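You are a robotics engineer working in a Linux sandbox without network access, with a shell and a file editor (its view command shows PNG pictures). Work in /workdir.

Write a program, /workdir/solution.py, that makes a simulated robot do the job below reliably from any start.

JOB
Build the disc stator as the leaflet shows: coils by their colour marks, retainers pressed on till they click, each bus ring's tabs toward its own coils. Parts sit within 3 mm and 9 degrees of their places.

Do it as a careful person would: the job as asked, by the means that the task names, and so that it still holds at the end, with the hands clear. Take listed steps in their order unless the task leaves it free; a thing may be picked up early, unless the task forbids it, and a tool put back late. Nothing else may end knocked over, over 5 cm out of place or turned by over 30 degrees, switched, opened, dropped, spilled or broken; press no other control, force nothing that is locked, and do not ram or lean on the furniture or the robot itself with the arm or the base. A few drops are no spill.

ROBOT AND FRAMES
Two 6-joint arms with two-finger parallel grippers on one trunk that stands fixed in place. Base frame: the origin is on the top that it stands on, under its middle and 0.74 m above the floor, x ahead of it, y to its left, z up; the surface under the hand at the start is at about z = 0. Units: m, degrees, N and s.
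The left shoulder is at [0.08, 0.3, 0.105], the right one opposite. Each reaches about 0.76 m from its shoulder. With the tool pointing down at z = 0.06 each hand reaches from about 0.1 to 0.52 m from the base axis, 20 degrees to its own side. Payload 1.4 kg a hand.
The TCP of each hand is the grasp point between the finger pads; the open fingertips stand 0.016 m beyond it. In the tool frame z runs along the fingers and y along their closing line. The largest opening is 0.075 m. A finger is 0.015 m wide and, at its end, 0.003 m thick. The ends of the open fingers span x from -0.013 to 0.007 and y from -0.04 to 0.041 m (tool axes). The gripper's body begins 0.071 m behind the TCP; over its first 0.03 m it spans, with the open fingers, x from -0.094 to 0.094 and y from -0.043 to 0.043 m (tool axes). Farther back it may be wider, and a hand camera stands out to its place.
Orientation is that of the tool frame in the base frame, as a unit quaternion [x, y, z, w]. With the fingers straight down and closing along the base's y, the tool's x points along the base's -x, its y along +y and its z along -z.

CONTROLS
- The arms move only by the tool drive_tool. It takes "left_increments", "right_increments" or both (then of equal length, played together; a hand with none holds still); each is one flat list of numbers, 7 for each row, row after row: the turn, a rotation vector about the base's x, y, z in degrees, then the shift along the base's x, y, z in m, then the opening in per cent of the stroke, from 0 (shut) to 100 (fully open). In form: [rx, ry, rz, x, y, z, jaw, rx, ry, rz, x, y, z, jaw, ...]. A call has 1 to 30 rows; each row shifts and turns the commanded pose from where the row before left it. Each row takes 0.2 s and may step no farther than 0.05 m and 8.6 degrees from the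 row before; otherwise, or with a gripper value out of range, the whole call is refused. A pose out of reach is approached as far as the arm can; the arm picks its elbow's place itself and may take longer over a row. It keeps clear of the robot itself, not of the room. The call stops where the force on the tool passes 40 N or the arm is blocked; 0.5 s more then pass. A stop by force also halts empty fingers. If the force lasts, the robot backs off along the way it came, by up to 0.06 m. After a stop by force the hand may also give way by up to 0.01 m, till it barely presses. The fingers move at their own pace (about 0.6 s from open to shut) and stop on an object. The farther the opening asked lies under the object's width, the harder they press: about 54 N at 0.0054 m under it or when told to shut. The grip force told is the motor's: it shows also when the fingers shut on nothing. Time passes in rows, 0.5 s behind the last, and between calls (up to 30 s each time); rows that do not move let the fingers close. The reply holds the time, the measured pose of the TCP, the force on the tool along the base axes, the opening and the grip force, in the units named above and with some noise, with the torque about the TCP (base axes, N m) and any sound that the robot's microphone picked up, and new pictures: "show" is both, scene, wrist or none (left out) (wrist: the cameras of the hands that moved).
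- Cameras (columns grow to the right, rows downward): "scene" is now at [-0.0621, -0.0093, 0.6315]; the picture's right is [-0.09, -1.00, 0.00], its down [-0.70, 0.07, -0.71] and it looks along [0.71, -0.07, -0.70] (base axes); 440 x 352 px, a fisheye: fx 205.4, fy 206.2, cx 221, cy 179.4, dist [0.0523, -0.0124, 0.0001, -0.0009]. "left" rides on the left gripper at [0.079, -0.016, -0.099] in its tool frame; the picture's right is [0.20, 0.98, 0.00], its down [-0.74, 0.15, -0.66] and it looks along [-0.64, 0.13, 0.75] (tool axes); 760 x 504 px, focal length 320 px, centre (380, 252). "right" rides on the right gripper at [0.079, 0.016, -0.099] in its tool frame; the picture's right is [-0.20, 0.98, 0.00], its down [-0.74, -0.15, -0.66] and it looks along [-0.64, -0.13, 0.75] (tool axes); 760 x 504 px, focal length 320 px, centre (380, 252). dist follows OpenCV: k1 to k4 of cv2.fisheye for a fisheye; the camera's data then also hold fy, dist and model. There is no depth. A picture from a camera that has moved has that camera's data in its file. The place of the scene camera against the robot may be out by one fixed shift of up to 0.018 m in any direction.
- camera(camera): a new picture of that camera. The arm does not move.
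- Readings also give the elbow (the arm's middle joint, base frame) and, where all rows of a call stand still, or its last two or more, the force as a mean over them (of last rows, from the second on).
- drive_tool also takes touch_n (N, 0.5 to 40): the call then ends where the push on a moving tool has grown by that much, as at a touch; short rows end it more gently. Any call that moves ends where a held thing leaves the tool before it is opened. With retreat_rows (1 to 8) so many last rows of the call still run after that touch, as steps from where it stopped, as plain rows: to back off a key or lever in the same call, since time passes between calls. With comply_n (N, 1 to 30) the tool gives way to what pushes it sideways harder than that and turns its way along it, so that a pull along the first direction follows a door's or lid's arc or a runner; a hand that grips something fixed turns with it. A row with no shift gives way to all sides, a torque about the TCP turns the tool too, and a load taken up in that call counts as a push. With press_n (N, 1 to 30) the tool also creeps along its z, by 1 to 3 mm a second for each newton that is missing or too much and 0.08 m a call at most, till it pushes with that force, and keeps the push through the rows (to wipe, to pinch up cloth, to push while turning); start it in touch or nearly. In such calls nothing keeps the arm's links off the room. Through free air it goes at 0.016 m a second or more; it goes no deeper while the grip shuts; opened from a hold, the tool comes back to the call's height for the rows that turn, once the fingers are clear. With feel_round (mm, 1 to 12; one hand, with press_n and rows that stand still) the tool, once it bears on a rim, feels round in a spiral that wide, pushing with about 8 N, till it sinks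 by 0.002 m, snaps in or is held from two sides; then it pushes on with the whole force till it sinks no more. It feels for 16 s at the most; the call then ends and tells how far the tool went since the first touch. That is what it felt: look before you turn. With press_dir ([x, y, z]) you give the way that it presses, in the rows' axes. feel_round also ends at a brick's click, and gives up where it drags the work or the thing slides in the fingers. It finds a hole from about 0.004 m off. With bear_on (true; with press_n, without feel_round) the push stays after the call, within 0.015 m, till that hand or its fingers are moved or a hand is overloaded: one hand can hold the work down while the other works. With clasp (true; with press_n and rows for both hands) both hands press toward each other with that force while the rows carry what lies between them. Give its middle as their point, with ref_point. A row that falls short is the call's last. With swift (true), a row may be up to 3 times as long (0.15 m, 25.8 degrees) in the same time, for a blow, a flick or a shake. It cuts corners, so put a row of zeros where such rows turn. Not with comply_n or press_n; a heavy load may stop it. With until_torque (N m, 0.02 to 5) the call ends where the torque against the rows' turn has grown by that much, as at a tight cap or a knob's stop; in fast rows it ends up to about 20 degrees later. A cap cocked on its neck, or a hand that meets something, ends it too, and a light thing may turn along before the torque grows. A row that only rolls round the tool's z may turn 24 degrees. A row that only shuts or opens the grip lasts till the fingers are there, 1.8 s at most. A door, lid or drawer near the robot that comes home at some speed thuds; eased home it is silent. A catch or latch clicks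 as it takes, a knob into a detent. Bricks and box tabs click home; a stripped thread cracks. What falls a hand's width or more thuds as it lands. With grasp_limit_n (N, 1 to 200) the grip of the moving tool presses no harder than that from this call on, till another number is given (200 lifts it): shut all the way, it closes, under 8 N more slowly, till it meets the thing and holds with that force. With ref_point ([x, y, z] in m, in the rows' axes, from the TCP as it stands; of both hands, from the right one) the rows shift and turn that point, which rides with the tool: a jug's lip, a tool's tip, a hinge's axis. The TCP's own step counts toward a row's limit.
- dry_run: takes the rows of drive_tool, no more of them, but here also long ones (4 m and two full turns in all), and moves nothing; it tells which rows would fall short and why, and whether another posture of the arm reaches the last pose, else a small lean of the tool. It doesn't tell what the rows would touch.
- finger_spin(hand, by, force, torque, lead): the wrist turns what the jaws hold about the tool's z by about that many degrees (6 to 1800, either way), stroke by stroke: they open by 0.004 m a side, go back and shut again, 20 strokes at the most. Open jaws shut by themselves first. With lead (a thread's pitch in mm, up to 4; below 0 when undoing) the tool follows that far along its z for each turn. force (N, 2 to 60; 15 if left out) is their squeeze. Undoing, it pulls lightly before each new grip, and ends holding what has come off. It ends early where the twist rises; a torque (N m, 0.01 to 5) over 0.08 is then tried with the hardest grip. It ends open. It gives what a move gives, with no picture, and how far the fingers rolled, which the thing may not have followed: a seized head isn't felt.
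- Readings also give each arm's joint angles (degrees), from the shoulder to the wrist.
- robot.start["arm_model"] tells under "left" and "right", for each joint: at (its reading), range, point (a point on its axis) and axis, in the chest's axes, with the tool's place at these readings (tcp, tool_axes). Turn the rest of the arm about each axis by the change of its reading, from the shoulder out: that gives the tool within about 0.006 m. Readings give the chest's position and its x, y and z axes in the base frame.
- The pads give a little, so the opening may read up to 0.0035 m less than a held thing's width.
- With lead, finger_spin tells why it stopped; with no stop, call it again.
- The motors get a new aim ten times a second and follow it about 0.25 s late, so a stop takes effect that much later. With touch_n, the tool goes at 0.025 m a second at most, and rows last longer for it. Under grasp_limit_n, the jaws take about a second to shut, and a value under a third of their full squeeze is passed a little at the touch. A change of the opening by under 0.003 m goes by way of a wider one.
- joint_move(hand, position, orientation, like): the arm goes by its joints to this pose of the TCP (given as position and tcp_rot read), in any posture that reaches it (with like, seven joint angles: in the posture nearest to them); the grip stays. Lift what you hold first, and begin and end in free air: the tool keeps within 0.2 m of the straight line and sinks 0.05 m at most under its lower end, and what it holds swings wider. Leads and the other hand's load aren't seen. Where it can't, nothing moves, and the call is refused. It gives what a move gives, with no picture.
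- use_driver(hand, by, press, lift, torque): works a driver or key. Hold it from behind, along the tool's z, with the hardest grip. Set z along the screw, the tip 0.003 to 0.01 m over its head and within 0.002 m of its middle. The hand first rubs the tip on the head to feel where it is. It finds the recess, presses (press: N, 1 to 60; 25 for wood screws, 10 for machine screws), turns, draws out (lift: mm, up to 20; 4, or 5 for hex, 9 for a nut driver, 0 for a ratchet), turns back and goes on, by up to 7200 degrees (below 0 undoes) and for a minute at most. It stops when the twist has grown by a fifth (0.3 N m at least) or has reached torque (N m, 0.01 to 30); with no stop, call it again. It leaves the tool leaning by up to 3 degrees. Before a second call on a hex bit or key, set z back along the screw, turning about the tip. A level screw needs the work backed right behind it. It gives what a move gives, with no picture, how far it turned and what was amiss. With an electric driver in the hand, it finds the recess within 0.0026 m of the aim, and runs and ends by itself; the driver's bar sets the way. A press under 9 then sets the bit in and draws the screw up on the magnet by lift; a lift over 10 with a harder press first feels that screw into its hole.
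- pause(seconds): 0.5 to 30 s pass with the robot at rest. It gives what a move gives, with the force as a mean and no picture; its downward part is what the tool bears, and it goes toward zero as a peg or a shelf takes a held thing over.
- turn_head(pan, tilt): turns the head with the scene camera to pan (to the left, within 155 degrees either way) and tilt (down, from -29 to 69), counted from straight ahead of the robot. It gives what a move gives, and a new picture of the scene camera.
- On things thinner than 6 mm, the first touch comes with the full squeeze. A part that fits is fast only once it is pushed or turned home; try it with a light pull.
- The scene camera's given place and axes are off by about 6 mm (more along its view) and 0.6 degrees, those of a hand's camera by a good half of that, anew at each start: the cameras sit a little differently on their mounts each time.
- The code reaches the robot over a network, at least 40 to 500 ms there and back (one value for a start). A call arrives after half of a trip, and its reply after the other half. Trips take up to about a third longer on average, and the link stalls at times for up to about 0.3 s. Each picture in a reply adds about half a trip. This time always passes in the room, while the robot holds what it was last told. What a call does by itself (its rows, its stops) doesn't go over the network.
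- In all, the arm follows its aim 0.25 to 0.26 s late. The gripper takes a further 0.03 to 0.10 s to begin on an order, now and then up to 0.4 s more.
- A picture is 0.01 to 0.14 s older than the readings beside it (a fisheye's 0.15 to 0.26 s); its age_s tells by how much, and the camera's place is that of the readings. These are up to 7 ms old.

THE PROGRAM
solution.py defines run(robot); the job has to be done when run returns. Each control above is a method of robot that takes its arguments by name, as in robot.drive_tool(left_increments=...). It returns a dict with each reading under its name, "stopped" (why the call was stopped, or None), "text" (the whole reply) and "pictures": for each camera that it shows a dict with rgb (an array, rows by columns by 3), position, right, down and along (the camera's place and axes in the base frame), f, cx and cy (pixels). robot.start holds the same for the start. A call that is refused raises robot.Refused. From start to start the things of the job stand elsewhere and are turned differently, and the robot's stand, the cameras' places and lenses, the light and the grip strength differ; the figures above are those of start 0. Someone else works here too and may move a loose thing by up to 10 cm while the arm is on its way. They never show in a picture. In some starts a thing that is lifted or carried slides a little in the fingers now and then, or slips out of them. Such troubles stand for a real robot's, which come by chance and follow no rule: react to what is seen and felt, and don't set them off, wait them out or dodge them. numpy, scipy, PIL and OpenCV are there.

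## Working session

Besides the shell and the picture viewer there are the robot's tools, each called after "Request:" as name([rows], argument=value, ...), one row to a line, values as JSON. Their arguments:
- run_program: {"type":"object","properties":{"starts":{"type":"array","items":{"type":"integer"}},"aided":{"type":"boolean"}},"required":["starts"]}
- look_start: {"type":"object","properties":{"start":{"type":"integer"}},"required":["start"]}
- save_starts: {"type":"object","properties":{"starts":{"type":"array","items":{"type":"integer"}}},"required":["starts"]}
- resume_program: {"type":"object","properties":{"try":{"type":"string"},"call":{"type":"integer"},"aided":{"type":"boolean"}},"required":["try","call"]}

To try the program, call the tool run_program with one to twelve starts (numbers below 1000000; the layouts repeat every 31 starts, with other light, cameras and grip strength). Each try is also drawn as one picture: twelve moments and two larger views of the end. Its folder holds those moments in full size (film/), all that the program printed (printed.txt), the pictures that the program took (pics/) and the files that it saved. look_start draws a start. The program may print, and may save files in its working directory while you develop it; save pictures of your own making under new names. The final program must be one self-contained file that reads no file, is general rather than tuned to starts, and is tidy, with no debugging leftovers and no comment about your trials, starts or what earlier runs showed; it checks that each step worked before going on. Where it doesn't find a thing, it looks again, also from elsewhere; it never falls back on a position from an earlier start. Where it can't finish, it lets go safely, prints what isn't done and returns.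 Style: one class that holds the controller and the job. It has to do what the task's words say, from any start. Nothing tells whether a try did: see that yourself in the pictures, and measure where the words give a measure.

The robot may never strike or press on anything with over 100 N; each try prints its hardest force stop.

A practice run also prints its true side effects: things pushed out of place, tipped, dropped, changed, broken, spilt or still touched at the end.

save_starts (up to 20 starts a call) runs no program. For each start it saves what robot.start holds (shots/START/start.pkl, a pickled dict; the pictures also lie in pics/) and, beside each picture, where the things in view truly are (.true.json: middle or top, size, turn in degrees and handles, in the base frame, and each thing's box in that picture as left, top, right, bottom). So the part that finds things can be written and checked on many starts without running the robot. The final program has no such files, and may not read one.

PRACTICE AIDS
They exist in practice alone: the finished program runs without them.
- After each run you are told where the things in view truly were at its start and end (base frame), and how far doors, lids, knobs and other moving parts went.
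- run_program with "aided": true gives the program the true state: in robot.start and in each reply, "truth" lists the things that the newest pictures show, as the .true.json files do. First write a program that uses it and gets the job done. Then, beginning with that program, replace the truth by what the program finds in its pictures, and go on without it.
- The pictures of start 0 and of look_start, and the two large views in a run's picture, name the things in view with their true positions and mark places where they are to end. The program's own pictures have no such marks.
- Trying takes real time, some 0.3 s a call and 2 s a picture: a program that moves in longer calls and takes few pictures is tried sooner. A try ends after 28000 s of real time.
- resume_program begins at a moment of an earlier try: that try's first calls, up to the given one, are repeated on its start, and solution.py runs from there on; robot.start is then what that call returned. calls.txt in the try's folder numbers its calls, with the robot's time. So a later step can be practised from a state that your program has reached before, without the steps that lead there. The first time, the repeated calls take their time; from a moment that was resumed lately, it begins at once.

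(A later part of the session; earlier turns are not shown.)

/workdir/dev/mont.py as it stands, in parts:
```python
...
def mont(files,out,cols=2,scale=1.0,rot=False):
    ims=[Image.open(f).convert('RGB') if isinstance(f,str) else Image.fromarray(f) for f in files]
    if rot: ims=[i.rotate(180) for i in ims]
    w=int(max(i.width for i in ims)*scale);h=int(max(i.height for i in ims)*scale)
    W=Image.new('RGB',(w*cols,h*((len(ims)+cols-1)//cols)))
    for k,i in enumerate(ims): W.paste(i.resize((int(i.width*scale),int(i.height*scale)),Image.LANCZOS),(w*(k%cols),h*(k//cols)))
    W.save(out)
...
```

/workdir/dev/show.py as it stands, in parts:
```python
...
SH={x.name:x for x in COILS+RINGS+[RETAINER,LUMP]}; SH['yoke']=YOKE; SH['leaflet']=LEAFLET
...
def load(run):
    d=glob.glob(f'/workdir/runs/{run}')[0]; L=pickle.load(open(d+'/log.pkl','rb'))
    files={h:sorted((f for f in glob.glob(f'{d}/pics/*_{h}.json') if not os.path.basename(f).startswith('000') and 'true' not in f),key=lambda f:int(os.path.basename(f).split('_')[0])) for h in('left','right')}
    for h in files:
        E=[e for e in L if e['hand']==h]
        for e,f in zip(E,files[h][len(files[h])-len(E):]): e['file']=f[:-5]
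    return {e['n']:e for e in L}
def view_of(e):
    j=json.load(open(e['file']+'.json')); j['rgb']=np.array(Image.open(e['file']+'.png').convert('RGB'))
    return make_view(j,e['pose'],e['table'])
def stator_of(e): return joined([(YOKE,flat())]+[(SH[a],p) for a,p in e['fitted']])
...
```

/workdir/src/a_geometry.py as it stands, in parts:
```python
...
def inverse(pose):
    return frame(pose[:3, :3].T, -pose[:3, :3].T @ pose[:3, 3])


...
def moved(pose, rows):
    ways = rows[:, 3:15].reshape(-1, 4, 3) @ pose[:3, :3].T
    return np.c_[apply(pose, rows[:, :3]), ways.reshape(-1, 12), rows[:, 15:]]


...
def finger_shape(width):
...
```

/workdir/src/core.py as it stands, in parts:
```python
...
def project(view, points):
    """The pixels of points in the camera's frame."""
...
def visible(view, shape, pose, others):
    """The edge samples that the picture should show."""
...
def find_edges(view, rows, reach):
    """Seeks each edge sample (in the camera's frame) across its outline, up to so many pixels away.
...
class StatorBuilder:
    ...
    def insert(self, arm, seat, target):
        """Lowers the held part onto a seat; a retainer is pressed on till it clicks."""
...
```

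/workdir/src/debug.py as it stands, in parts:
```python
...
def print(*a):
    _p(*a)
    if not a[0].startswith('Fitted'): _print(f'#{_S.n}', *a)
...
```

```bash
cd /workdir/src; sed -n 340,660p d_job.py; cat debug.py exp_a.py exp_b.py
```

```text
            for seat in self.free(sought):
                self.check(arm, view, seat)
        for part in list(self.loose):
            if apart(part.pose, view.pose) < 0.35:
                self.review(arm, view, part)
        for shapes in (*zip(COILS, RINGS), [RETAINER]):
            anywhere = any(shape is sought for shape in shapes)
            self.discover(arm, view, shapes, anywhere, 0 if anywhere and tracked else YOKE_RADIUS + 0.012)

    def review(self, arm, view, part):
        """Measures a known part anew, or forgets it, if the view shows enough of its place."""
        shape, pose, others = part.shape, self.grounded(part.shape, part.pose), self.in_hand(arm) + self.known(part)
        if len(visible(view, shape, pose, others)) < 0.4 * len(facing(view, shape, pose)):
            return
        self.forget(part)
        if shape is not LUMP:
            found = max((fit(view, shape, start, others, (5, 5, 4, 2, 2, 5)) for start in (pose, part.pose)),
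                        key=lambda entry: entry.share)
            if found.share < 0.8:
                pixel = image_of(view, pose[None, :3, 3])[0][0]
                again = identify(view, [shape], pixel, others, not self.on_table(shape, pose))
                found = again if again.shape and again.share > found.share + 0.05 else found
            if found.share > SURE:
                self.record(shape, right_way_up(view, shape, found.pose, others), view)

    def discover(self, arm, view, shapes, anywhere, keep_off):
        """Identifies the patches of one shade that aren't known things, as far as they keep off the yoke."""
        tried = []
        for _ in range(12):
            others = self.in_hand(arm) + self.known()
            places = ((pixel, flat(*ground(view, pixel, 0.012))) for pixel in blobs(view, shapes[0].shade, others, anywhere))
            pixel, place = next(((pixel, place) for pixel, place in places
                                 if apart(place, view.pose) < 0.35 and apart(place, self.yoke) >= keep_off
                                 and all(np.linalg.norm(pixel - other) > 8 for other in tried)), (None, None))
            if pixel is None:
                return
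            tried.append(pixel)
            found = identify(view, shapes, pixel, others, anywhere)
            if found.shape and apart(found.pose, self.yoke) >= keep_off - 0.005:
                self.record(found.shape, right_way_up(view, found.shape, found.pose, others), view)
            elif apart(place, self.yoke) > 0.125 and all(apart(place, part.pose) > 0.045 for part in self.loose):
                self.loose.append(Record(shape=LUMP, pose=standing(LUMP, place), view=view))

    def record(self, shape, pose, view=None):
        """Notes a loose part, in place of what was thought to lie there."""
        self.loose = [part for part in self.loose
                      if apart(part.pose, pose) > (0.05 if part.shape is LUMP else 0.022 * (part.shape.shade == shape.shade))]
        self.loose.append(Record(shape=shape, pose=pose, view=view))

    def forget(self, part):
        self.loose = [other for other in self.loose if other is not part]

    def survey(self):
        """Has a hand look at every patch in the scene camera's picture that is not a known part."""
        for arm in self.arms:
            self.park(arm)
        scene, fixed = self.scene_view(), [(self.stator, self.yoke), (LEAFLET, self.leaflet)]
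        hints = [(flat(*ground(scene, pixel, 0.012)), shade) for shade in range(4) for pixel in blobs(scene, shade, fixed)]
        for place, shade in sorted(hints, key=lambda hint: -hint[0][1, 3]):
            if (min(apart(place, arm.base) for arm in self.arms) < 0.7 and place[0, 3] > 0
                    and apart(place, self.yoke) > YOKE_RADIUS + 0.008
                    and all(part.shape.shade != shade or apart(part.pose, place) > 0.03 for part in self.loose)):
                self.look_at(place)

    def find(self, shape):
        """Looks again, and from elsewhere, till a part is known for each free seat of that shape."""
        def lacking():
            return len(self.spare(shape)) < len(self.free(shape))

        if lacking() and self.lost is not None:
            self.look_at(self.lost, 0, shape)
        if lacking():
            self.survey()
        places = [part.pose for part in self.spare(LUMP)] + [self.yoke] + [self.lost] * (self.lost is not None)
        sweep = [(arm.base @ flat(yaw=heading * arm.side) @ flat(radius), 0)
                 for radius, heading in product((0.3, 0.45, 0.17), (40, 0, 75, -40, -80)) for arm in self.arms]
        for place, turn in [(place, turn) for turn in (0, 80, -80) for place in places] + sweep:
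            if lacking():
                self.look_at(place, turn, shape)
        self.lost = None
        if lacking() and not self.spare(shape):
            raise LookupError(f'no {shape.name} is found')

    # ------------------------------------------------------------ planning

    def seat_strain(self, arm, shape, target, tool, lenient=False):
        """The strain of lowering a part, with the tool so on it, to a pose in the yoke's frame."""
        if tool[2, 2] > -np.cos(np.radians(27)):
            return np.inf
        lift, width = shape.entry + shape.half + 12 * MM - target[2, 3], shape.grips[0].width
        return stroke_strain(arm, levelled(self.yoke) @ target @ tool, lift, (width, width + 6 * MM),
                             self.obstacles(self.yoke), 2.8 * MM, lenient)

    def choose_seat(self, arm, shape, tool, width):
        """The free seat, and the part's pose on it, that an arm reaches best with its tool so on the part."""
        best = Record(cost=np.inf)
        for seat, turn in product(self.free(shape), range(0, 360, shape.repeat)):
            if width == shape.grips[0].width and best.cost > 0.5:
                cost = self.seat_strain(arm, shape, seat.pose @ flat(yaw=turn), tool)
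                best = Record(cost=cost, seat=seat, pose=seat.pose @ flat(yaw=turn)) if cost < best.cost else best
        return best

    def seat_cost(self, arm, shape, tool, width):
        """The cost of the best seat, which is the same for all holds that the part's symmetry makes alike."""
        tool = flat(yaw=-((bearing(tool[:2, 1]) + 1) // shape.repeat * shape.repeat)) @ tool
        key = arm.name, shape.name, *tool.round(3).ravel()
        if key not in self.seat_costs:
            self.seat_costs[key] = self.choose_seat(arm, shape, tool, width).cost + 3 * apart(arm.base, self.yoke)
        return self.seat_costs[key]

    def best_hold(self, arm, shape, pose, bound, part=None):
        """The hold on a part lying so that leads to a seat most easily, if any costs less than the bound.
        A detour is a hold by which the part is first set down elsewhere, or turned."""
        best, things, lying = Record(cost=bound, tool=None), self.obstacles(pose, part), rest_of(shape, pose)
        detour = 12 * (1 + self.shifts)
        least = detour + TURN_COST * (lying.turns - 1) if lying and lying.turns else 0
        stubs = [(Record(bodies=shape.bodies[1:]), flat())]
        for pitch, way in product(PITCHES, shape.grips):
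            cost = abs(pitch) / 6 + way.cost
            if cost + least >= best.cost or abs(pose[2, :3] @ way.axis) > 0.6:
                continue
            tool = grip_pose(pose, way, pitch)
            if clearance(apply(tool, finger_points(way.width + PLAY)), stubs) > MM:
                cost += stroke_strain(arm, pose @ tool, HOVER, [way.width + PLAY], things, 0.008)
                cost += 15 * sum(alike(pose @ tool, other, 0.015, 10) for other in self.missed)
                if cost + least < best.cost:
                    onward = self.seat_cost(arm, shape, tool, way.width)
                    if onward > detour and cost + detour < best.cost:
                        onward = min([onward] + [detour + option.cost for option in landings(shape, tool, way.width)])
                    best = Record(cost=cost + onward, tool=tool, width=way.width) if cost + onward < best.cost else best
        return best

    def choose_part(self, shape):
        """The arm, the part and the hold that lead to a seat most easily. A part that has fallen on the
        yoke comes first; if none can be gripped, what lies in the way is moved."""
        wanted = sorted(self.spare(shape), key=lambda part: apart(part.pose, self.yoke))
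        strays = [part for part in wanted if apart(part.pose, self.yoke) < YOKE_RADIUS + shape.radius / 2]
        others = [part for part in self.loose if part.shape is not LUMP and part.shape is not shape
                  and any(apart(part.pose, one.pose) < 0.09 for one in wanted)]
        for parts in (strays, wanted, others):
            best = None, None, Record(cost=np.inf)
            for part, arm in sorted(product(parts, self.arms), key=lambda pair: apart(pair[0].pose, pair[1].base)):
                hold = self.best_hold(arm, part.shape, self.grounded(part.shape, part.pose), best[2].cost - 0.5, part)
                best = best if hold.tool is None else (arm, part, hold)
            if best[0]:
                return best
        self.look_at(wanted[0].pose, next(self.sides), shape)
        raise RuntimeError('no hand can grip it where it lies')

    def is_bare(self, place, shape, margin):
        return apart(place, self.yoke) > YOKE_RADIUS + shape.radius + margin and all(
            apart(place, part.pose) > part.shape.radius + shape.radius + margin for part in self.loose)

    def choose_spot(self, arm):
        """A free place for the held part from which the way to a seat is short: the pose in which it is
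        let go, and the one in which it then lies."""
        shape, tool = arm.held.shape, inverse(arm.held.pose)
        fitter = min(self.arms, key=lambda one: min(self.seat_cost(one, shape, grip_pose(flat(), way, pitch), way.width)
                                                    for way, pitch in product(shape.grips[:2], PITCHES[:3])))
        places = [flat(x, y) for x, y, _ in grid(0.03, 0.18, 0.45, 0) + (0.29, 0.1, 0)]
        places = sorted((place for place in places if self.is_bare(place, shape, 0.03)),
                        key=lambda place: sum((apart(place, one.base) - 0.28) ** 2 for one in (arm, fitter)))
        for landing in landings(shape, tool, arm.held.width):
            best, count = Record(cost=np.inf), 0
            for place, turn in product(places, (0, 45, -45, 90, -90)):
                place = place @ flat(yaw=bearing(place[:2, 3] - arm.base[:2, 3]) - bearing(-(landing.pose @ tool)[:2, 0]) + turn)
                cost = stroke_strain(arm, place @ landing.pose @ tool, CARRY, [arm.held.width + PLAY], self.obstacles(place), 0.008)
                if cost < min(6, best.cost):
                    cost += min(self.best_hold(one, shape, place @ landing.final, min(best.cost, 200) - cost).cost
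                                for one in self.arms)
                    if cost < best.cost - 0.1:
                        best = Record(cost=cost, pose=place @ landing.pose, final=place @ landing.final)
                    count += 1
                    if best.cost < 2 + count / 3 or count > 40:
                        break
            if count:
                return best
        raise RuntimeError('there is no free place for it')

    # ------------------------------------------------------------ handling

    def refind(self, arm, shape, pose):
        """Looks at the part that lay at that pose; gives it and its pose, turned as it was."""
        view = self.snap(arm)
        self.notice(arm, view)
        options = [(part, part.pose @ flat(yaw=turn) @ flip) for part in self.spare(shape) if part.view is view
                   for turn in range(0, 360, shape.repeat) for flip in [flat()] + [FLIP] * (not len(shape.signs.edges))]
        options = [(part, now) for part, now in options if alike(pose, now, 0.035, 15)]
        if not options:
            self.lost = pose
            raise RuntimeError('it is no longer as it lay')
        return min(options, key=lambda option: np.linalg.norm(offset(pose, option[1]) * (1, 1, 1, 0.01, 0.01, 0.01)))

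    def pick(self, arm, part, hold):
        shape, pose, opening = part.shape, self.grounded(part.shape, part.pose), hold.width + PLAY
        self.missed.append(pose @ hold.tool)
        arm.opening = STROKE
        self.travel(arm, backed(pose @ hold.tool, HOVER))
        part, pose = self.refind(arm, shape, pose)
        if np.isinf(strain(arm, self.grounded(shape, pose) @ hold.tool, [opening], self.obstacles(pose, part), MM, True)):
            raise RuntimeError('there is no room for the fingers')
        arm.opening = min(opening, STROKE)
        self.move(arm, backed(pose @ hold.tool, HOVER - 0.008))
        self.move(arm, backed(pose @ hold.tool, MM), touch_n=10)
        for attempt in range(5):
            part, pose = self.refind(arm, shape, pose)
            if alike(pose @ hold.tool, tool_pose(arm), (2 + 0.4 * attempt) * MM, 2.5 + attempt):
                break
            self.approach(arm, pose @ hold.tool)
        else:
            raise RuntimeError('the fingers do not get around it')
        self.set_jaws(arm, 0)
        if abs(arm.width - hold.width + MM) > 4 * MM:
            self.set_jaws(arm, opening)
            raise RuntimeError('the fingers did not close on it')
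        self.forget(part)
        self.missed.pop()
        held = inverse(tool_pose(arm)) @ pose
        held[1, 3] = inverse(hold.tool)[1, 3]
        arm.held = Record(shape=shape, pose=held, width=hold.width, tries=0)
        self.move(arm, backed(tool_pose(arm), HOVER))
        self.track_held(arm, self.snap(arm))

    def release(self, arm, play, lift):
        width, arm.held = arm.held.width, None
        self.set_jaws(arm, width + play)
        self.move(arm, backed(tool_pose(arm), lift))

    def set_down(self, arm):
        """Puts the held part on a bare piece of the table, as nearly upright as the hold allows."""
        held = arm.held
        spot, pose = self.choose_spot(arm), held.pose
        self.travel(arm, raised(spot.pose, CARRY) @ inverse(held.pose))
        view = self.snap(arm)
        self.track_held(arm, view)
        self.notice(arm, view)
        if not self.is_bare(spot.pose, held.shape, 0.015):
            raise RuntimeError('the place chosen for it is taken')
        if not alike(pose, held.pose, 0.01, 8):
            raise RuntimeError('it has shifted in the fingers')
        if self.move(arm, raised(spot.pose, 0.015) @ inverse(held.pose), touch_n=8):
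            self.move(arm, raised(spot.pose, -0.02) @ inverse(held.pose), pace=0.002, touch_n=4)
        self.shifts += 1
        self.lost = spot.final
        self.record(held.shape, tool_pose(arm) @ held.pose @ inverse(spot.pose) @ spot.final)
        self.release(arm, PLAY, HOVER + 0.005)
        self.set_jaws(arm, STROKE)
        self.notice(arm, self.snap(arm))

    def misplacement(self, arm, target):
        """How the held part lies off a pose in the yoke's frame, by a new picture that shows both."""
        view = self.snap(arm)
        if not self.track_held(arm, view):
            raise RuntimeError('it is not made out in the fingers')
        if not self.track_yoke(arm, view):
            raise RuntimeError('the yoke is not made out')
        return offset(self.yoke @ target, tool_pose(arm) @ arm.held.pose)

    def line_up(self, arm, target, height):
        """Brings the held part so high over a pose in the yoke's frame."""
        above = raised(target, height)
        for attempt in range(12):
            error = self.misplacement(arm, above)
            if np.isinf(self.seat_strain(arm, arm.held.shape, target, inverse(arm.held.pose), True)):
                raise RuntimeError('it has shifted in the fingers')
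            if (np.linalg.norm(error[:2]) < (0.6 + 0.1 * attempt) * MM and abs(error[2]) < 2.5 * MM
                    and np.abs(error[3:]).max() < np.radians(1.5 + 0.15 * attempt)):
                return
            left = error * np.r_[[0.25 * (np.linalg.norm(error[:2]) < 2 * MM)] * 2, 0, 0, 0, 0]
            self.approach(arm, self.yoke @ above @ nudge(left) @ inverse(arm.held.pose))
        raise RuntimeError('it does not line up with its seat')

    def press(self, arm, depth, force):
        """Goes down till the push has grown by that force. Tells whether a click was heard."""
        self.move(arm, raised(tool_pose(arm), -depth), pace=0.003, touch_n=force)
        return 'snap' in self.reply['text']

    def insert(self, arm, seat, target):
        """Lowers the held part onto a seat; a retainer is pressed on till it clicks."""
        shape = arm.held.shape
        drop = shape.entry + shape.half + 3 * MM - target[2, 3]
        self.travel(arm, levelled(self.yoke) @ raised(target, drop + 9 * MM) @ inverse(arm.held.pose))
        for _ in range(3):
            self.line_up(arm, target, drop)
            clicked = self.press(arm, drop + 10 * MM, 6)
            height = 0 if clicked else self.misplacement(arm, target)[2]
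            for force in (12, 20):
                if shape is RETAINER and not clicked and height < 4.5 * MM:
                    clicked = self.press(arm, 0.02, force)
            if clicked if shape is RETAINER else height < 4 * MM:
                break
            fast = not self.move(arm, raised(tool_pose(arm), drop + 5 * MM - height), touch_n=10)
            if fast and height < 4.5 * MM:
                break
        else:
            raise RuntimeError('it does not go onto its seat')
        self.release(arm, 6 * MM, drop + 9 * MM)
        view = self.snap(arm)
        self.track_yoke(arm, view)
        if not self.check(arm, view, seat, shape is RETAINER):
            self.lost = self.yoke
            raise RuntimeError('it is not seen on its seat')

    def check(self, arm, view, seat, clicked=False):
        """Counts a seat as filled if the view shows its part on it, or if that has clicked home."""
        target = self.yoke @ seat.pose
        found = fit(view, seat.shape, target, self.in_hand(arm) + [(self.stator, self.yoke)], (1, 1, 5, 2, 2, 3))
        seen = found.share > 0.55 and found.count >= 25 and alike(target, found.pose, 3 * MM, 6)
        if seen or clicked:
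            self.seats = [other for other in self.seats if other is not seat]
            self.loose = [part for part in self.loose if distance(part.pose, target) > 0.01]
            pose = inverse(self.yoke) @ found.pose if seen else seat.pose
            self.stator = joined([(self.stator, flat()), (seat.shape, flat(*pose[:2, 3], seat.pose[2, 3], bearing(pose[:2, 0])))])
        return seen or clicked


def run(robot):
    StatorBuilder(robot).build()


# ======== development logging ========
import pickle as _pk, time as _tm, functools as _ft
np.set_printoptions(suppress=True, linewidth=220, precision=2)
_S = Record(n=0, depth=0, pics=[], last=None, t0=_tm.time(), quiet=0)
_F = open('dbg.txt', 'w'); _print = print
def _p(*a): _print('  ' * _S.depth + ' '.join(str(x) for x in a), file=_F, flush=True)
def print(*a):
    _p(*a)
    if not a[0].startswith('Fitted'): _print(f'#{_S.n}', *a)
def _o(e): return str(np.r_[e[:3] * 1e3, np.degrees(e[3:])].round(2))
def _w(T): return str(np.r_[T[:3, 3] * 1e3, bearing(T[:2, 0]), np.degrees(np.arccos(np.clip(T[2, 2], -1, 1)))].round(1))
class _Robot:
    def __init__(s, r): s.r = r; s.start = r.start; s.Refused = r.Refused
    def __getattr__(s, k):
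        def f(**kw):
            _S.n += 1
            out = getattr(s.r, k)(**kw)
            extra = [l for l in out['text'].split('\n') if not l.startswith(('left_', 'right_', 'time', 'chest', 'head', 'left joints', 'right joints'))]
            if k == 'drive_tool' and extra:
                h = 'left' if 'left_increments' in kw else 'right'
                _p(f'#{_S.n}', {a: b for a, b in kw.items() if 'incr' not in a}, 'F', out[h + '_ft_force'], 'z', out[h + '_position'][2], 'w', out[h + '_grip_width'], ' | '.join(extra).replace('the force on the tool changed by as much as was asked; the commanded pose now lies on the row\'s line, as far along as the tool got', 'TOUCH')[:230])
            if 'truth' in out: _S.truth = out['truth']
            return out
        return f
def _wrap(name, before=None, after=None, nest=False):
    g = getattr(StatorBuilder, name)
    @_ft.wraps(g)
    def f(self, *a, **k):
        t = _tm.process_time(); st = before(self, *a, **k) if before else None
        _S.depth += nest
        try: r = g(self, *a, **k)
        finally: _S.depth -= nest
        _S.dt = _tm.process_time() - t
        if after: after(self, r, st, *a, **k)
        return r
    setattr(StatorBuilder, name, f)
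_fit = fit
def fit(view, shape, pose, others, spread, *a):
    _S.last = r = _fit(view, shape, pose, others, spread, *a)
    if hasattr(view, 'log'): view.log.append((getattr(shape, 'name', 'leaflet' if shape is LEAFLET else 'yoke'), pose, r.pose, r.share, r.count))
    return r
def _snap(self, v, st, arm):
    v.log = []; v.n = _S.n
    _S.pics.append(dict(n=_S.n, hand=arm.name, pose=v.pose, table=v.table, tool=tool_pose(arm), width=arm.width, log=v.log, yoke=self.yoke, angles=arm.angles, leaflet=self.leaflet,
                        held=arm.held and (arm.held.shape.name, arm.held.pose), fitted=list(_S.fitted), loose=[(p.shape.name, p.pose) for p in self.loose]))
_S.fitted = []
_wrap('snap', after=_snap)
_wrap('calibrate_camera', after=lambda s, r, st, arm: _p('camera', arm.name, _o(offset(arm.mount, arm.eye)), _S.last.share))
_wrap('adjust', after=lambda s, r, st, arm, sg, *a: _p('adjust', arm.name, len(sg), 'share %.2f %d' % (_S.last.share, _S.last.count), 'rms %.2f' % np.sqrt(np.mean(r[:-15] ** 2)), np.degrees(arm.bias), _o(offset(np.eye(4), arm.tip)), _w(s.yoke)))
_wrap('survey', lambda s, *a: _p('survey'), lambda s, r, st, *a: _p('leaflet', _w(s.leaflet), *['\n    ' + p.shape.name + _w(p.pose) for p in s.loose]), 1)
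_wrap('look_at', lambda s, t, turn=0, sought=None: _p(f'#{_S.n} look', _w(t), turn, sought and sought.name))
def _nt(s, r, st, arm, v, *a):
    gone = [p for p in st if not any(q.shape is p.shape and distance(p.pose, q.pose) < 0.02 for q in s.loose)]
    new = [p for p in s.loose if not any(q.shape is p.shape and distance(p.pose, q.pose) < 0.02 and abs(p.pose[2, 2] - q.pose[2, 2]) < 0.1 for q in st)]
    _S.pics[-1]['after'] = [(p.shape.name, p.pose) for p in s.loose if p.view is v]
    if gone or new or _S.dt > 2: _p(f'  #{_S.n} notice cpu {_S.dt:.1f}', *['-' + p.shape.name + _w(p.pose) for p in gone], *['+' + p.shape.name + _w(p.pose) for p in new])
_wrap('notice', lambda s, *a: list(s.loose), _nt)
_wrap('choose_part', after=lambda s, r, st, *a: _p(f'#{_S.n} t={s.reply["time"]} choose', r[0].name, r[1].shape.name, _w(r[1].pose), 'pitch %.0f' % np.degrees(np.arcsin(-(r[1].pose @ r[2].tool)[2, 0])), 'w', r[2].width, 'cost %.1f cpu %.1f' % (r[2].cost, _S.dt)))
_wrap('choose_spot', after=lambda s, r, st, arm: _p('spot', _w(r.pose), '->', _w(r.final), 'pitch %.0f' % np.degrees(np.arcsin(-(r.pose @ inverse(arm.held.pose))[2, 0])), 'cost %.1f cpu %.1f' % (r.cost, _S.dt)))
_wrap('pick', nest=1)
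_wrap('refind', after=lambda s, r, st, arm, *a: _p(f'#{_S.n} refind', _w(r[1]), 'tool', _w(tool_pose(arm)), 'cpu %.1f' % _S.dt))
def _best(v, name): return '%.2f %d' % max([(l[3], l[4]) for l in v.log if l[0] == name] or [(0, 0)])
_wrap('track_held', lambda s, arm, v, *a: arm.held.pose, lambda s, r, st, arm, v, *a: _p(f'#{_S.n} held', _o(offset(st, arm.held.pose)), _best(v, arm.held.shape.name), 'w', arm.width, '' if r else 'NOT SEEN'))
def _ty(s, r, st, arm, v):
    m = ''
    if arm.held and getattr(_S, 'seat', None) is not None: m = 'ERR ' + _o(offset(s.yoke @ _S.seat, tool_pose(arm) @ arm.held.pose))
    if arm.held or not r or _S.dt > 0.5: _p(f'   #{_S.n} yoke', _w(s.yoke), '%.2f %d' % (_S.last.share, _S.last.count), m, '' if r else 'NOT SEEN', 'cpu %.1f' % _S.dt)
_wrap('track_yoke', after=_ty)
def _ins(s, arm, seat, target): _S.seat = target; _p(f'#{_S.n} insert', arm.name, 'seat', _w(target), 'held', _w(inverse(arm.held.pose)))
_wrap('insert', _ins, nest=1)
_wrap('set_down', lambda s, *a: _p(f'#{_S.n} set down'), nest=1)
def _ck(s, r, st, arm, v, seat, *a):
    _p(f'#{_S.n} CHECK {r} {_S.last.share:.2f} {_S.last.count}', _o(offset(s.yoke @ seat.pose, _S.last.pose)))
    if r: _S.fitted.append((seat.shape.name, seat.pose))
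_wrap('check', after=_ck)
def run(robot):
    try: StatorBuilder(_Robot(robot)).build()
    finally:
        _pk.dump(_S.pics, open('log.pkl', 'wb')); print('cpu %.0f real %.0f' % (_tm.process_time(), _tm.time() - _S.t0))

_init = StatorBuilder.__init__
def _init2(self, robot):
    _init(self, robot)
    self.steps = [self.steps[0], (RETAINER, self.steps[3][1][::3])] + self.steps[4:]
StatorBuilder.__init__ = _init2

def _build(self):
    self.prepare()
    rng = np.random.default_rng(int(abs(self.yoke[0, 3]) * 1e6))
    spots = []
    for shape, seats in [self.steps[0], self.steps[0], self.steps[1], self.steps[1], self.steps[2], self.steps[2], self.steps[3], self.steps[3], self.steps[3], self.steps[3], self.steps[4]]:
        try:
            parts = [p for p in self.loose if p.shape is shape and all(apart(p.pose, s) > 0.06 for s in spots)]
            opts = [(h.cost, arm, p, h) for p in parts for arm in self.arms if apart(p.pose, arm.base) < 0.5 for h in self.holds(arm, shape, levelled(p.pose), p)[:1]]
            if not opts: continue
            _, arm, part, hold = min(opts, key=lambda o: o[0])
            place = levelled(part.pose)
            self.pick(arm, part, hold)
            for _ in range(30):
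                goal = flat(*place[:2, 3], 0.1) @ pointing(bearing(-tool_pose(arm)[:2, 0]), rng.uniform(-50, 50), rng.uniform(-50, 50))
                if solve(arm, goal, arm.angles) is not None and goal[2, 2] > -0.75: break
            self.move(arm, raised(tool_pose(arm), 0.03)); self.move(arm, goal, pace=0.03)
            arm.held = None; self.set_jaws(arm, STROKE)
            spots.append(place); _p('DROP', shape.name, _w(place))
            for turn, pitch in ((0, 0), (70, 10), (-70, 20)):
                pose = self.viewpoint(arm, place, turn, 0, pitch)
                if pose is not None: self.travel(arm, pose); self.snap(arm); _p('VIEW', _S.n)
        except RuntimeError as e:
            _p('ERR', e); arm.held = None; self.set_jaws(arm, STROKE)
    for arm in self.arms: self.park(arm)
StatorBuilder.build = _build
```

```bash
cd /workdir; ls; ls runs; ls dev; cat dev/show.py dev/t_plan.py dev/t_scene.py
```

```text
dev
pics
runs
shots
solution.py
src
src_v1
src_v2
start0
view
002_start1
004_start0
005_start0
006_start0
007_start0
008_start1
008_start5
009_start1
009_start5
010_start0
011_start0
011_start3
011_start7
012_start0
012_start6
013_start21
013_start6
014_start21
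014_start6
015_start1
015_start12
015_start13
015_start14
015_start2
015_start4
015_start8
015_start9
016_start0
016_start3
016_start7
017_start12
017_start13
017_start14
017_start2
X0.pkl
ba.py
ba2.py
ba3.py
base.py
fing.py
fing2.py
full.py
geo.py
kin.pkl
kin.py
kin2.py
lay.py
leaf.py
mont.py
near.py
p1.txt
p2.txt
plan.txt
reach.py
show.py
sweep.py
sweep2.py
t_cam.py
t_col.py
t_id.py
t_plan.py
t_ret.py
t_scene.py
t_vis.py
v3.py
vis0.py
yk.pkl
yk.py
import sys,pickle,json,glob,os,time
exec(open('/workdir/src/core.py').read())
sys.path.insert(0,'/workdir/dev'); from mont import mont
from PIL import Image
np.set_printoptions(suppress=True,linewidth=200,precision=2)
SH={x.name:x for x in COILS+RINGS+[RETAINER,LUMP]}; SH['yoke']=YOKE; SH['leaflet']=LEAFLET
W=lambda T:np.r_[T[:3, 3] * 1e3, bearing(T[:2, 0]), np.degrees(np.arccos(np.clip(T[2, 2],-1,1)))].round(1)
def load(run):
    d=glob.glob(f'/workdir/runs/{run}')[0]; L=pickle.load(open(d+'/log.pkl','rb'))
    files={h:sorted((f for f in glob.glob(f'{d}/pics/*_{h}.json') if not os.path.basename(f).startswith('000') and 'true' not in f),key=lambda f:int(os.path.basename(f).split('_')[0])) for h in('left','right')}
    for h in files:
        E=[e for e in L if e['hand']==h]
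        for e,f in zip(E,files[h][len(files[h])-len(E):]): e['file']=f[:-5]
    return {e['n']:e for e in L}
def view_of(e):
    j=json.load(open(e['file']+'.json')); j['rgb']=np.array(Image.open(e['file']+'.png').convert('RGB'))
    return make_view(j,e['pose'],e['table'])
def stator_of(e): return joined([(YOKE,flat())]+[(SH[a],p) for a,p in e['fitted']])
def crop(v,centre,half,size,draw=()):
    c=image_of(v,centre[None])[0][0] if len(centre)==3 else np.array(centre); k=size/(2*half)
    M=np.array([[k,0,size/2-k*c[0]],[0,k,size/2-k*c[1]]]); im=cv2.warpAffine(v.rgb.astype(np.uint8),M,(size,size),flags=cv2.INTER_CUBIC)
    for sh,po,col,*o in draw:
        rows=visible(v,sh,po,o[0] if o else [])
        for u in (image_of(v,apply(po,rows[:,:3]))[0] if len(rows) else []): cv2.circle(im,tuple(((u-c)*k*4+size*2).round().astype(int)),4,col,-1,cv2.LINE_AA,2)
    return im
if __name__=='__main__':
    L=load(sys.argv[1]); half=int(sys.argv[2]); out=[]
    for n in sys.argv[3:]:
        plain=n.endswith('p'); e=L[int(n.strip('p'))]; v=view_of(e); F=[(finger_shape(e['width']),e['tool'])]
        best={}
        for a,p,q,s,c in e['log']:
            k=(a,)+tuple((q[:2,3]/0.03).round()) if a!='yoke' else (a,)
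            if a!='leaflet' and (k not in best or s>best[k][1]): best[k]=(q,s,c)
        print(n,[(k[0],round(s,2),c) for k,(q,s,c) in best.items() if s>.4])
        dr=[] if plain else [(stator_of(e) if k[0]=='yoke' else SH[k[0]],q,(0,255,0) if s>.62 else (255,0,255),F) for k,(q,s,c) in best.items() if s>.4]
        if half: im=crop(v,apply(e['tool'],np.array([0,0,0.02])),half,400,dr)
        else: im=crop(v,(380,380),380,640,dr)[:425]
        cv2.putText(im,n,(5,20),0,.7,(255,255,255),2); out.append(im)
    mont(out,'/workdir/view/a.png',min(len(out),2 if not half else 3 if len(out) in(5,6,9) else 4))
import pickle,time,json,sys
exec(open('/workdir/src/core.py').read())
np.set_printoptions(suppress=True,linewidth=200,precision=2)
def truth(s):
    th={}
    for c in ['scene','left','right']:
        for t in json.load(open(f'/workdir/shots/{s}/pics/000_{c}.true.json'))['things']: th[(t['name'],tuple(t['centre']))]=t
    return list(th.values())
class R:
    Refused=KeyError
S={x.name:x for x in COILS+RINGS}; S['coil retainer']=RETAINER
def setup(s,seed=None,tumble=0):
    r=R(); r.start=pickle.load(open(f'/workdir/shots/{s}/start.pkl','rb')); b=StatorBuilder(r)
    b.leaflet=flat(0.9,0); g=np.random.default_rng((seed or 0)*100+s)
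    for t in truth(s):
        p=flat(*t['centre'][:2],yaw=t['yaw'])
        if 'yoke' in t['name']: b.yoke=p
        elif 'leaf' in t['name']: b.leaflet=flat(*t['centre'][:2],yaw=t['yaw']+90)@flat(-0.0965)
        elif t['name'] in S:
            sh=S[t['name']]; up=UP
            if g.random()<tumble: up=sh.rests[g.choice([1,-1]) if sh is RETAINER else g.integers(len(sh.rests))].up
            b.loose.append(Record(shape=sh,pose=standing(sh,p@aligning(up,UP)),view=None))
    if b.yoke is None:
        p=r.start['pictures']['scene']; b.yoke=b.find_yoke(make_view(p,given_pose(p)))
    if seed is not None:
        for a in b.arms: a.bias=np.radians(g.normal(size=6)*[.6,.6,1,2.5,2,2])
    return b
def play(b):
    msg=[]; worst=0
    while b.seats:
        shape=b.seats[0].shape; b.shifts=0; b.missed=[]
        if not b.spare(shape): b.seats=[x for x in b.seats if x.shape is not shape]; msg.append('-'); continue
        for n in range(8):
            b.seat_costs={}; b.look_at=lambda *a:None; t=time.time()
            try: arm,part,hold=b.choose_part(shape)
            except RuntimeError as e:
                msg.append('\n  FAIL %s %s\n'%(shape.name,[(p.pose[:2,3]*1e3,p.pose[2,:3]) for p in b.spare(shape)])); b.seats=[x for x in b.seats if x.shape is not shape]; break
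            worst=max(worst,time.time()-t); t=time.time()
            b.forget(part); pitch=np.degrees(np.arcsin(-(part.pose@hold.tool)[2,0]))
            arm.held=Record(shape=part.shape,pose=inverse(hold.tool),width=hold.width)
            seat=b.choose_seat(arm,part.shape,hold.tool,hold.width)
            tag=('!' if part.shape is not shape else '')+arm.name[0]+('%.0f'%pitch if abs(pitch)>1 else '')+('(%.0f)'%hold.cost if hold.cost>8 else '')
            if np.isinf(seat.cost) or part.shape is not shape:
                spot=b.choose_spot(arm); b.record(part.shape,spot.final); b.shifts+=1; msg.append(tag+'>'); arm.held=None
                worst=max(worst,time.time()-t)
            else:
                b.seats=[o for o in b.seats if o is not seat.seat]; b.stator=joined([(b.stator,flat()),(shape,seat.pose)]); msg.append(tag+('[%.0f]'%seat.cost if seat.cost>3 else '')+' '); arm.held=None
                break
        else: msg.append('LOOP'); b.seats=b.seats[1:]
    return ''.join(msg),worst
if __name__=='__main__':
  seed=int(sys.argv[1]); tumble=float(sys.argv[2])
  for s in eval(sys.argv[3]):
    b=setup(s,seed,tumble); t=time.time(); m,w=play(b)
    print(s,m,'%.0fs worst %.1f'%(time.time()-t,w),flush=True)
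import sys; sys.path.insert(0,'/workdir/dev')
from show import *
out=[]
for run in sys.argv[1:]:
    d=glob.glob(f'/workdir/runs/{run}')[0]; f=sorted(glob.glob(d+'/pics/*_scene.json'))[2][:-5]
    j=json.load(open(f+'.json')); j['rgb']=np.array(Image.open(f+'.png').convert('RGB')); v=make_view(j,given_pose(j))
    im=cv2.resize(j['rgb'],None,fx=1.5,fy=1.5,interpolation=cv2.INTER_CUBIC)
    b=Record(); t=time.time(); y=StatorBuilder.find_yoke(b,v)
    s,l=search(v, LEAFLET, [flat(0.58, 0.1, yaw=yaw) for yaw in range(-24, 25, 2)], grid(0.007, 0.15, 0.35, 0), 0.01)[0]
    print(run,W(y),W(l),s,time.time()-t,search(v,YOKE,[y],grid(1,0,0,0),0.007)[0][0])
    for k in range(4):
        for b in blobs(v,k,[(YOKE,y),(LEAFLET,l)]):
            cv2.circle(im,tuple((b*1.5+.5).round().astype(int)),10,[(255,0,0),(255,255,0),(0,128,255),(255,255,255)][k],1)
    for sh,po in((YOKE,y),(LEAFLET,l)):
        for u in image_of(v,apply(po,sh.edges[::3,:3]))[0]: cv2.circle(im,tuple((u*1.5+.5).round().astype(int)),0,(0,255,0),-1)
    out.append(im[80:])
mont(out,'/workdir/view/a.png',2)
```

```bash
cd /workdir; grep -n "yoke" runs/017_start12/dbg.txt | awk '{print}' | sed -n 1,200p | cut -c1-150 | awk 'NR%4==0'; cat > dev/t_comp.py <<'E'
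import sys; sys.path.insert(0,'/workdir/dev')
from show import *
L=load(sys.argv[1]); out=[]
for n in sys.argv[2:]:
    e=L[int(n)]; v=view_of(e); F=[(finger_shape(e['width']),e['tool'])]
    if e['held']:
        hp=[q for a,p,q,s,c in e['log'] if a==e['held'][0]]
        F.append((SH[e['held'][0]],hp[0] if hp else e['tool']@e['held'][1]))
    S=stator_of(e); y=max([(s,i,q) for i,(a,p,q,s,c) in enumerate(e['log']) if a=='yoke'])[2]
    rows=visible(v,S,y,F); loc=moved(inverse(v.pose)@y,rows); px,nr,fd=find_edges(v,loc,2); p0=project(v,loc[:,:3]); ok=fd&(np.abs(((p0-px)*nr).sum(1))<1)
    im=cv2.resize(v.rgb.astype(np.uint8),None,fx=2,fy=2,interpolation=cv2.INTER_CUBIC)
    for u,o in zip(p0,ok): cv2.circle(im,tuple((u*2+.5).round().astype(int)),2,(0,255,0) if o else (255,0,255),-1)
    print(n,len(rows),ok.mean().round(2),{(int(a),float(b)):(int(((rows[:,15]==a)&(rows[:,16]==b)).sum()),ok[(rows[:,15]==a)&(rows[:,16]==b)].mean().round(2)) for a,b in np.unique(rows[:,15:17],axis=0)})
    c=p0.mean(0)*2; x0=int(np.clip(c[0]-400,0,1520-800)); y0=int(np.clip(c[1]-350,0,1008-700)); out.append(im[y0:y0+700,x0:x0+800])
mont(out,'/workdir/view/a.png',2)
E
python3 dev/t_comp.py 017_start12 261 305
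```

```text
62:     #64 yoke [324.9 128.2  -0.4  90.1   0.1] 0.99 211 ERR [-0.61  0.36 25.   -0.22 -0.01 -0.11]  cpu 0.0
88:     #102 yoke [325.7 128.7   0.3  90.2   0.7] 0.92 298 ERR [-0.42  0.77 25.34 -0.29 -0.01  0.16]  cpu 0.0
105:     #123 yoke [325.8 128.   -0.5  90.1   0.1] 0.94 281 ERR [ 1.34 -0.17 37.96  0.08  0.07 -0.31]  cpu 0.0
122:     #142 yoke [327.1 129.1   0.2  89.9   0.6] 0.69 235 ERR [-0.31 -1.18 25.32  0.18  0.01  0.13]  cpu 0.0
138:     #163 yoke [325.8 129.9   0.1  90.    0.6] 0.76 312 ERR [ 0.2   0.34 23.4   0.21  0.01 -0.12]  cpu 0.0
155:     #182 yoke [325.4 127.8   0.3  89.7   0.2] 0.86 415 ERR [ 0.11 -0.28 24.21 -0.2  -0.12 -0.3 ]  cpu 0.0
173:     #203 yoke [327.1 130.   -0.2  90.    0. ] 0.75 406 ERR [ 0.31 -0.65  1.01 -0.6   0.22  0.21]  cpu 0.0
191:     #223 yoke [326.7 130.   -0.2  90.    0.7] 0.74 360 ERR [ 0.46 -0.01 13.6  -0.18  0.61  0.06]  cpu 0.1
200:     #231 yoke [326.2 128.9  -0.5  89.9   0.8] 0.73 340 ERR [-0.44 -1.44 11.41 -0.14  0.18  0.17]  cpu 0.0
229:     #257 yoke [327.3 128.7   1.1  90.3   0.6] 0.64 294 ERR [ 0.47  1.43  9.17 -0.09  0.08 -0.07]  cpu 0.3
236:Planning afresh for a retainer: the yoke is not made out.
253:Planning afresh for a retainer: the yoke is not made out.
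270:Planning afresh for a retainer: the yoke is not made out.
289:     #331 yoke [327.9 129.3   0.8  90.5   0.5] 0.54 263 ERR [ 0.42  0.93 17.83 -0.24 -0.1   0.16] NOT SEEN cpu 0.3
307:     #355 yoke [327.2 128.5   1.2  90.2   0.5] 0.65 320 ERR [-0.14  0.79  7.92 -0.03  0.12 -0.22]  cpu 0.3
324:     #375 yoke [325.4 128.6   0.5  90.    1. ] 0.71 321 ERR [-0.01 -2.08  9.96 -0.38  0.02  0.33]  cpu 0.0
343:     #395 yoke [325.4 128.7   0.7  88.8   0.3] 0.71 444 ERR [-2.75 -0.21 17.51 -0.26  0.1   1.18]  cpu 0.0
351:     #403 yoke [323.5 129.6  -0.1  89.1   0.4] 0.69 397 ERR [ 1.74  0.51 10.29  0.05 -0.07 -0.35]  cpu 0.1
367:     #423 yoke [324.9 129.7   0.9  88.2   0.6] 0.64 276 ERR [-0.65 -1.15 21.31  1.31 -0.01  0.79]  cpu 0.3
376:     #431 yoke [325.2 130.2   0.9  88.3   0.1] 0.65 281 ERR [-0.05  1.86  8.34 -0.06  0.46 -0.24]  cpu 0.0
384:     #441 yoke [324.4 130.4   2.1  88.2   0.5] 0.60 258  NOT SEEN cpu 0.3
261 492 0.46 {(0, 0.0): (58, np.float64(0.19)), (0, 1.0): (77, np.float64(0.35)), (1, 0.0): (66, np.float64(0.5)), (1, 1.0): (100, np.float64(0.52)), (2, 0.0): (38, np.float64(0.18)), (2, 1.0): (32, np.float64(0.41)), (3, 0.0): (24, np.float64(0.75)), (3, 0.65): (73, np.float64(0.56)), (7, 0.0): (24, np.float64(1.0))}
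305 494 0.48 {(0, 0.0): (58, np.float64(0.17)), (0, 1.0): (79, np.float64(0.38)), (1, 0.0): (65, np.float64(0.57)), (1, 1.0): (100, np.float64(0.58)), (2, 0.0): (39, np.float64(0.18)), (2, 1.0): (32, np.float64(0.44)), (3, 0.0): (24, np.float64(0.83)), (3, 0.65): (73, np.float64(0.53)), (7, 0.0): (24, np.float64(1.0))}
```

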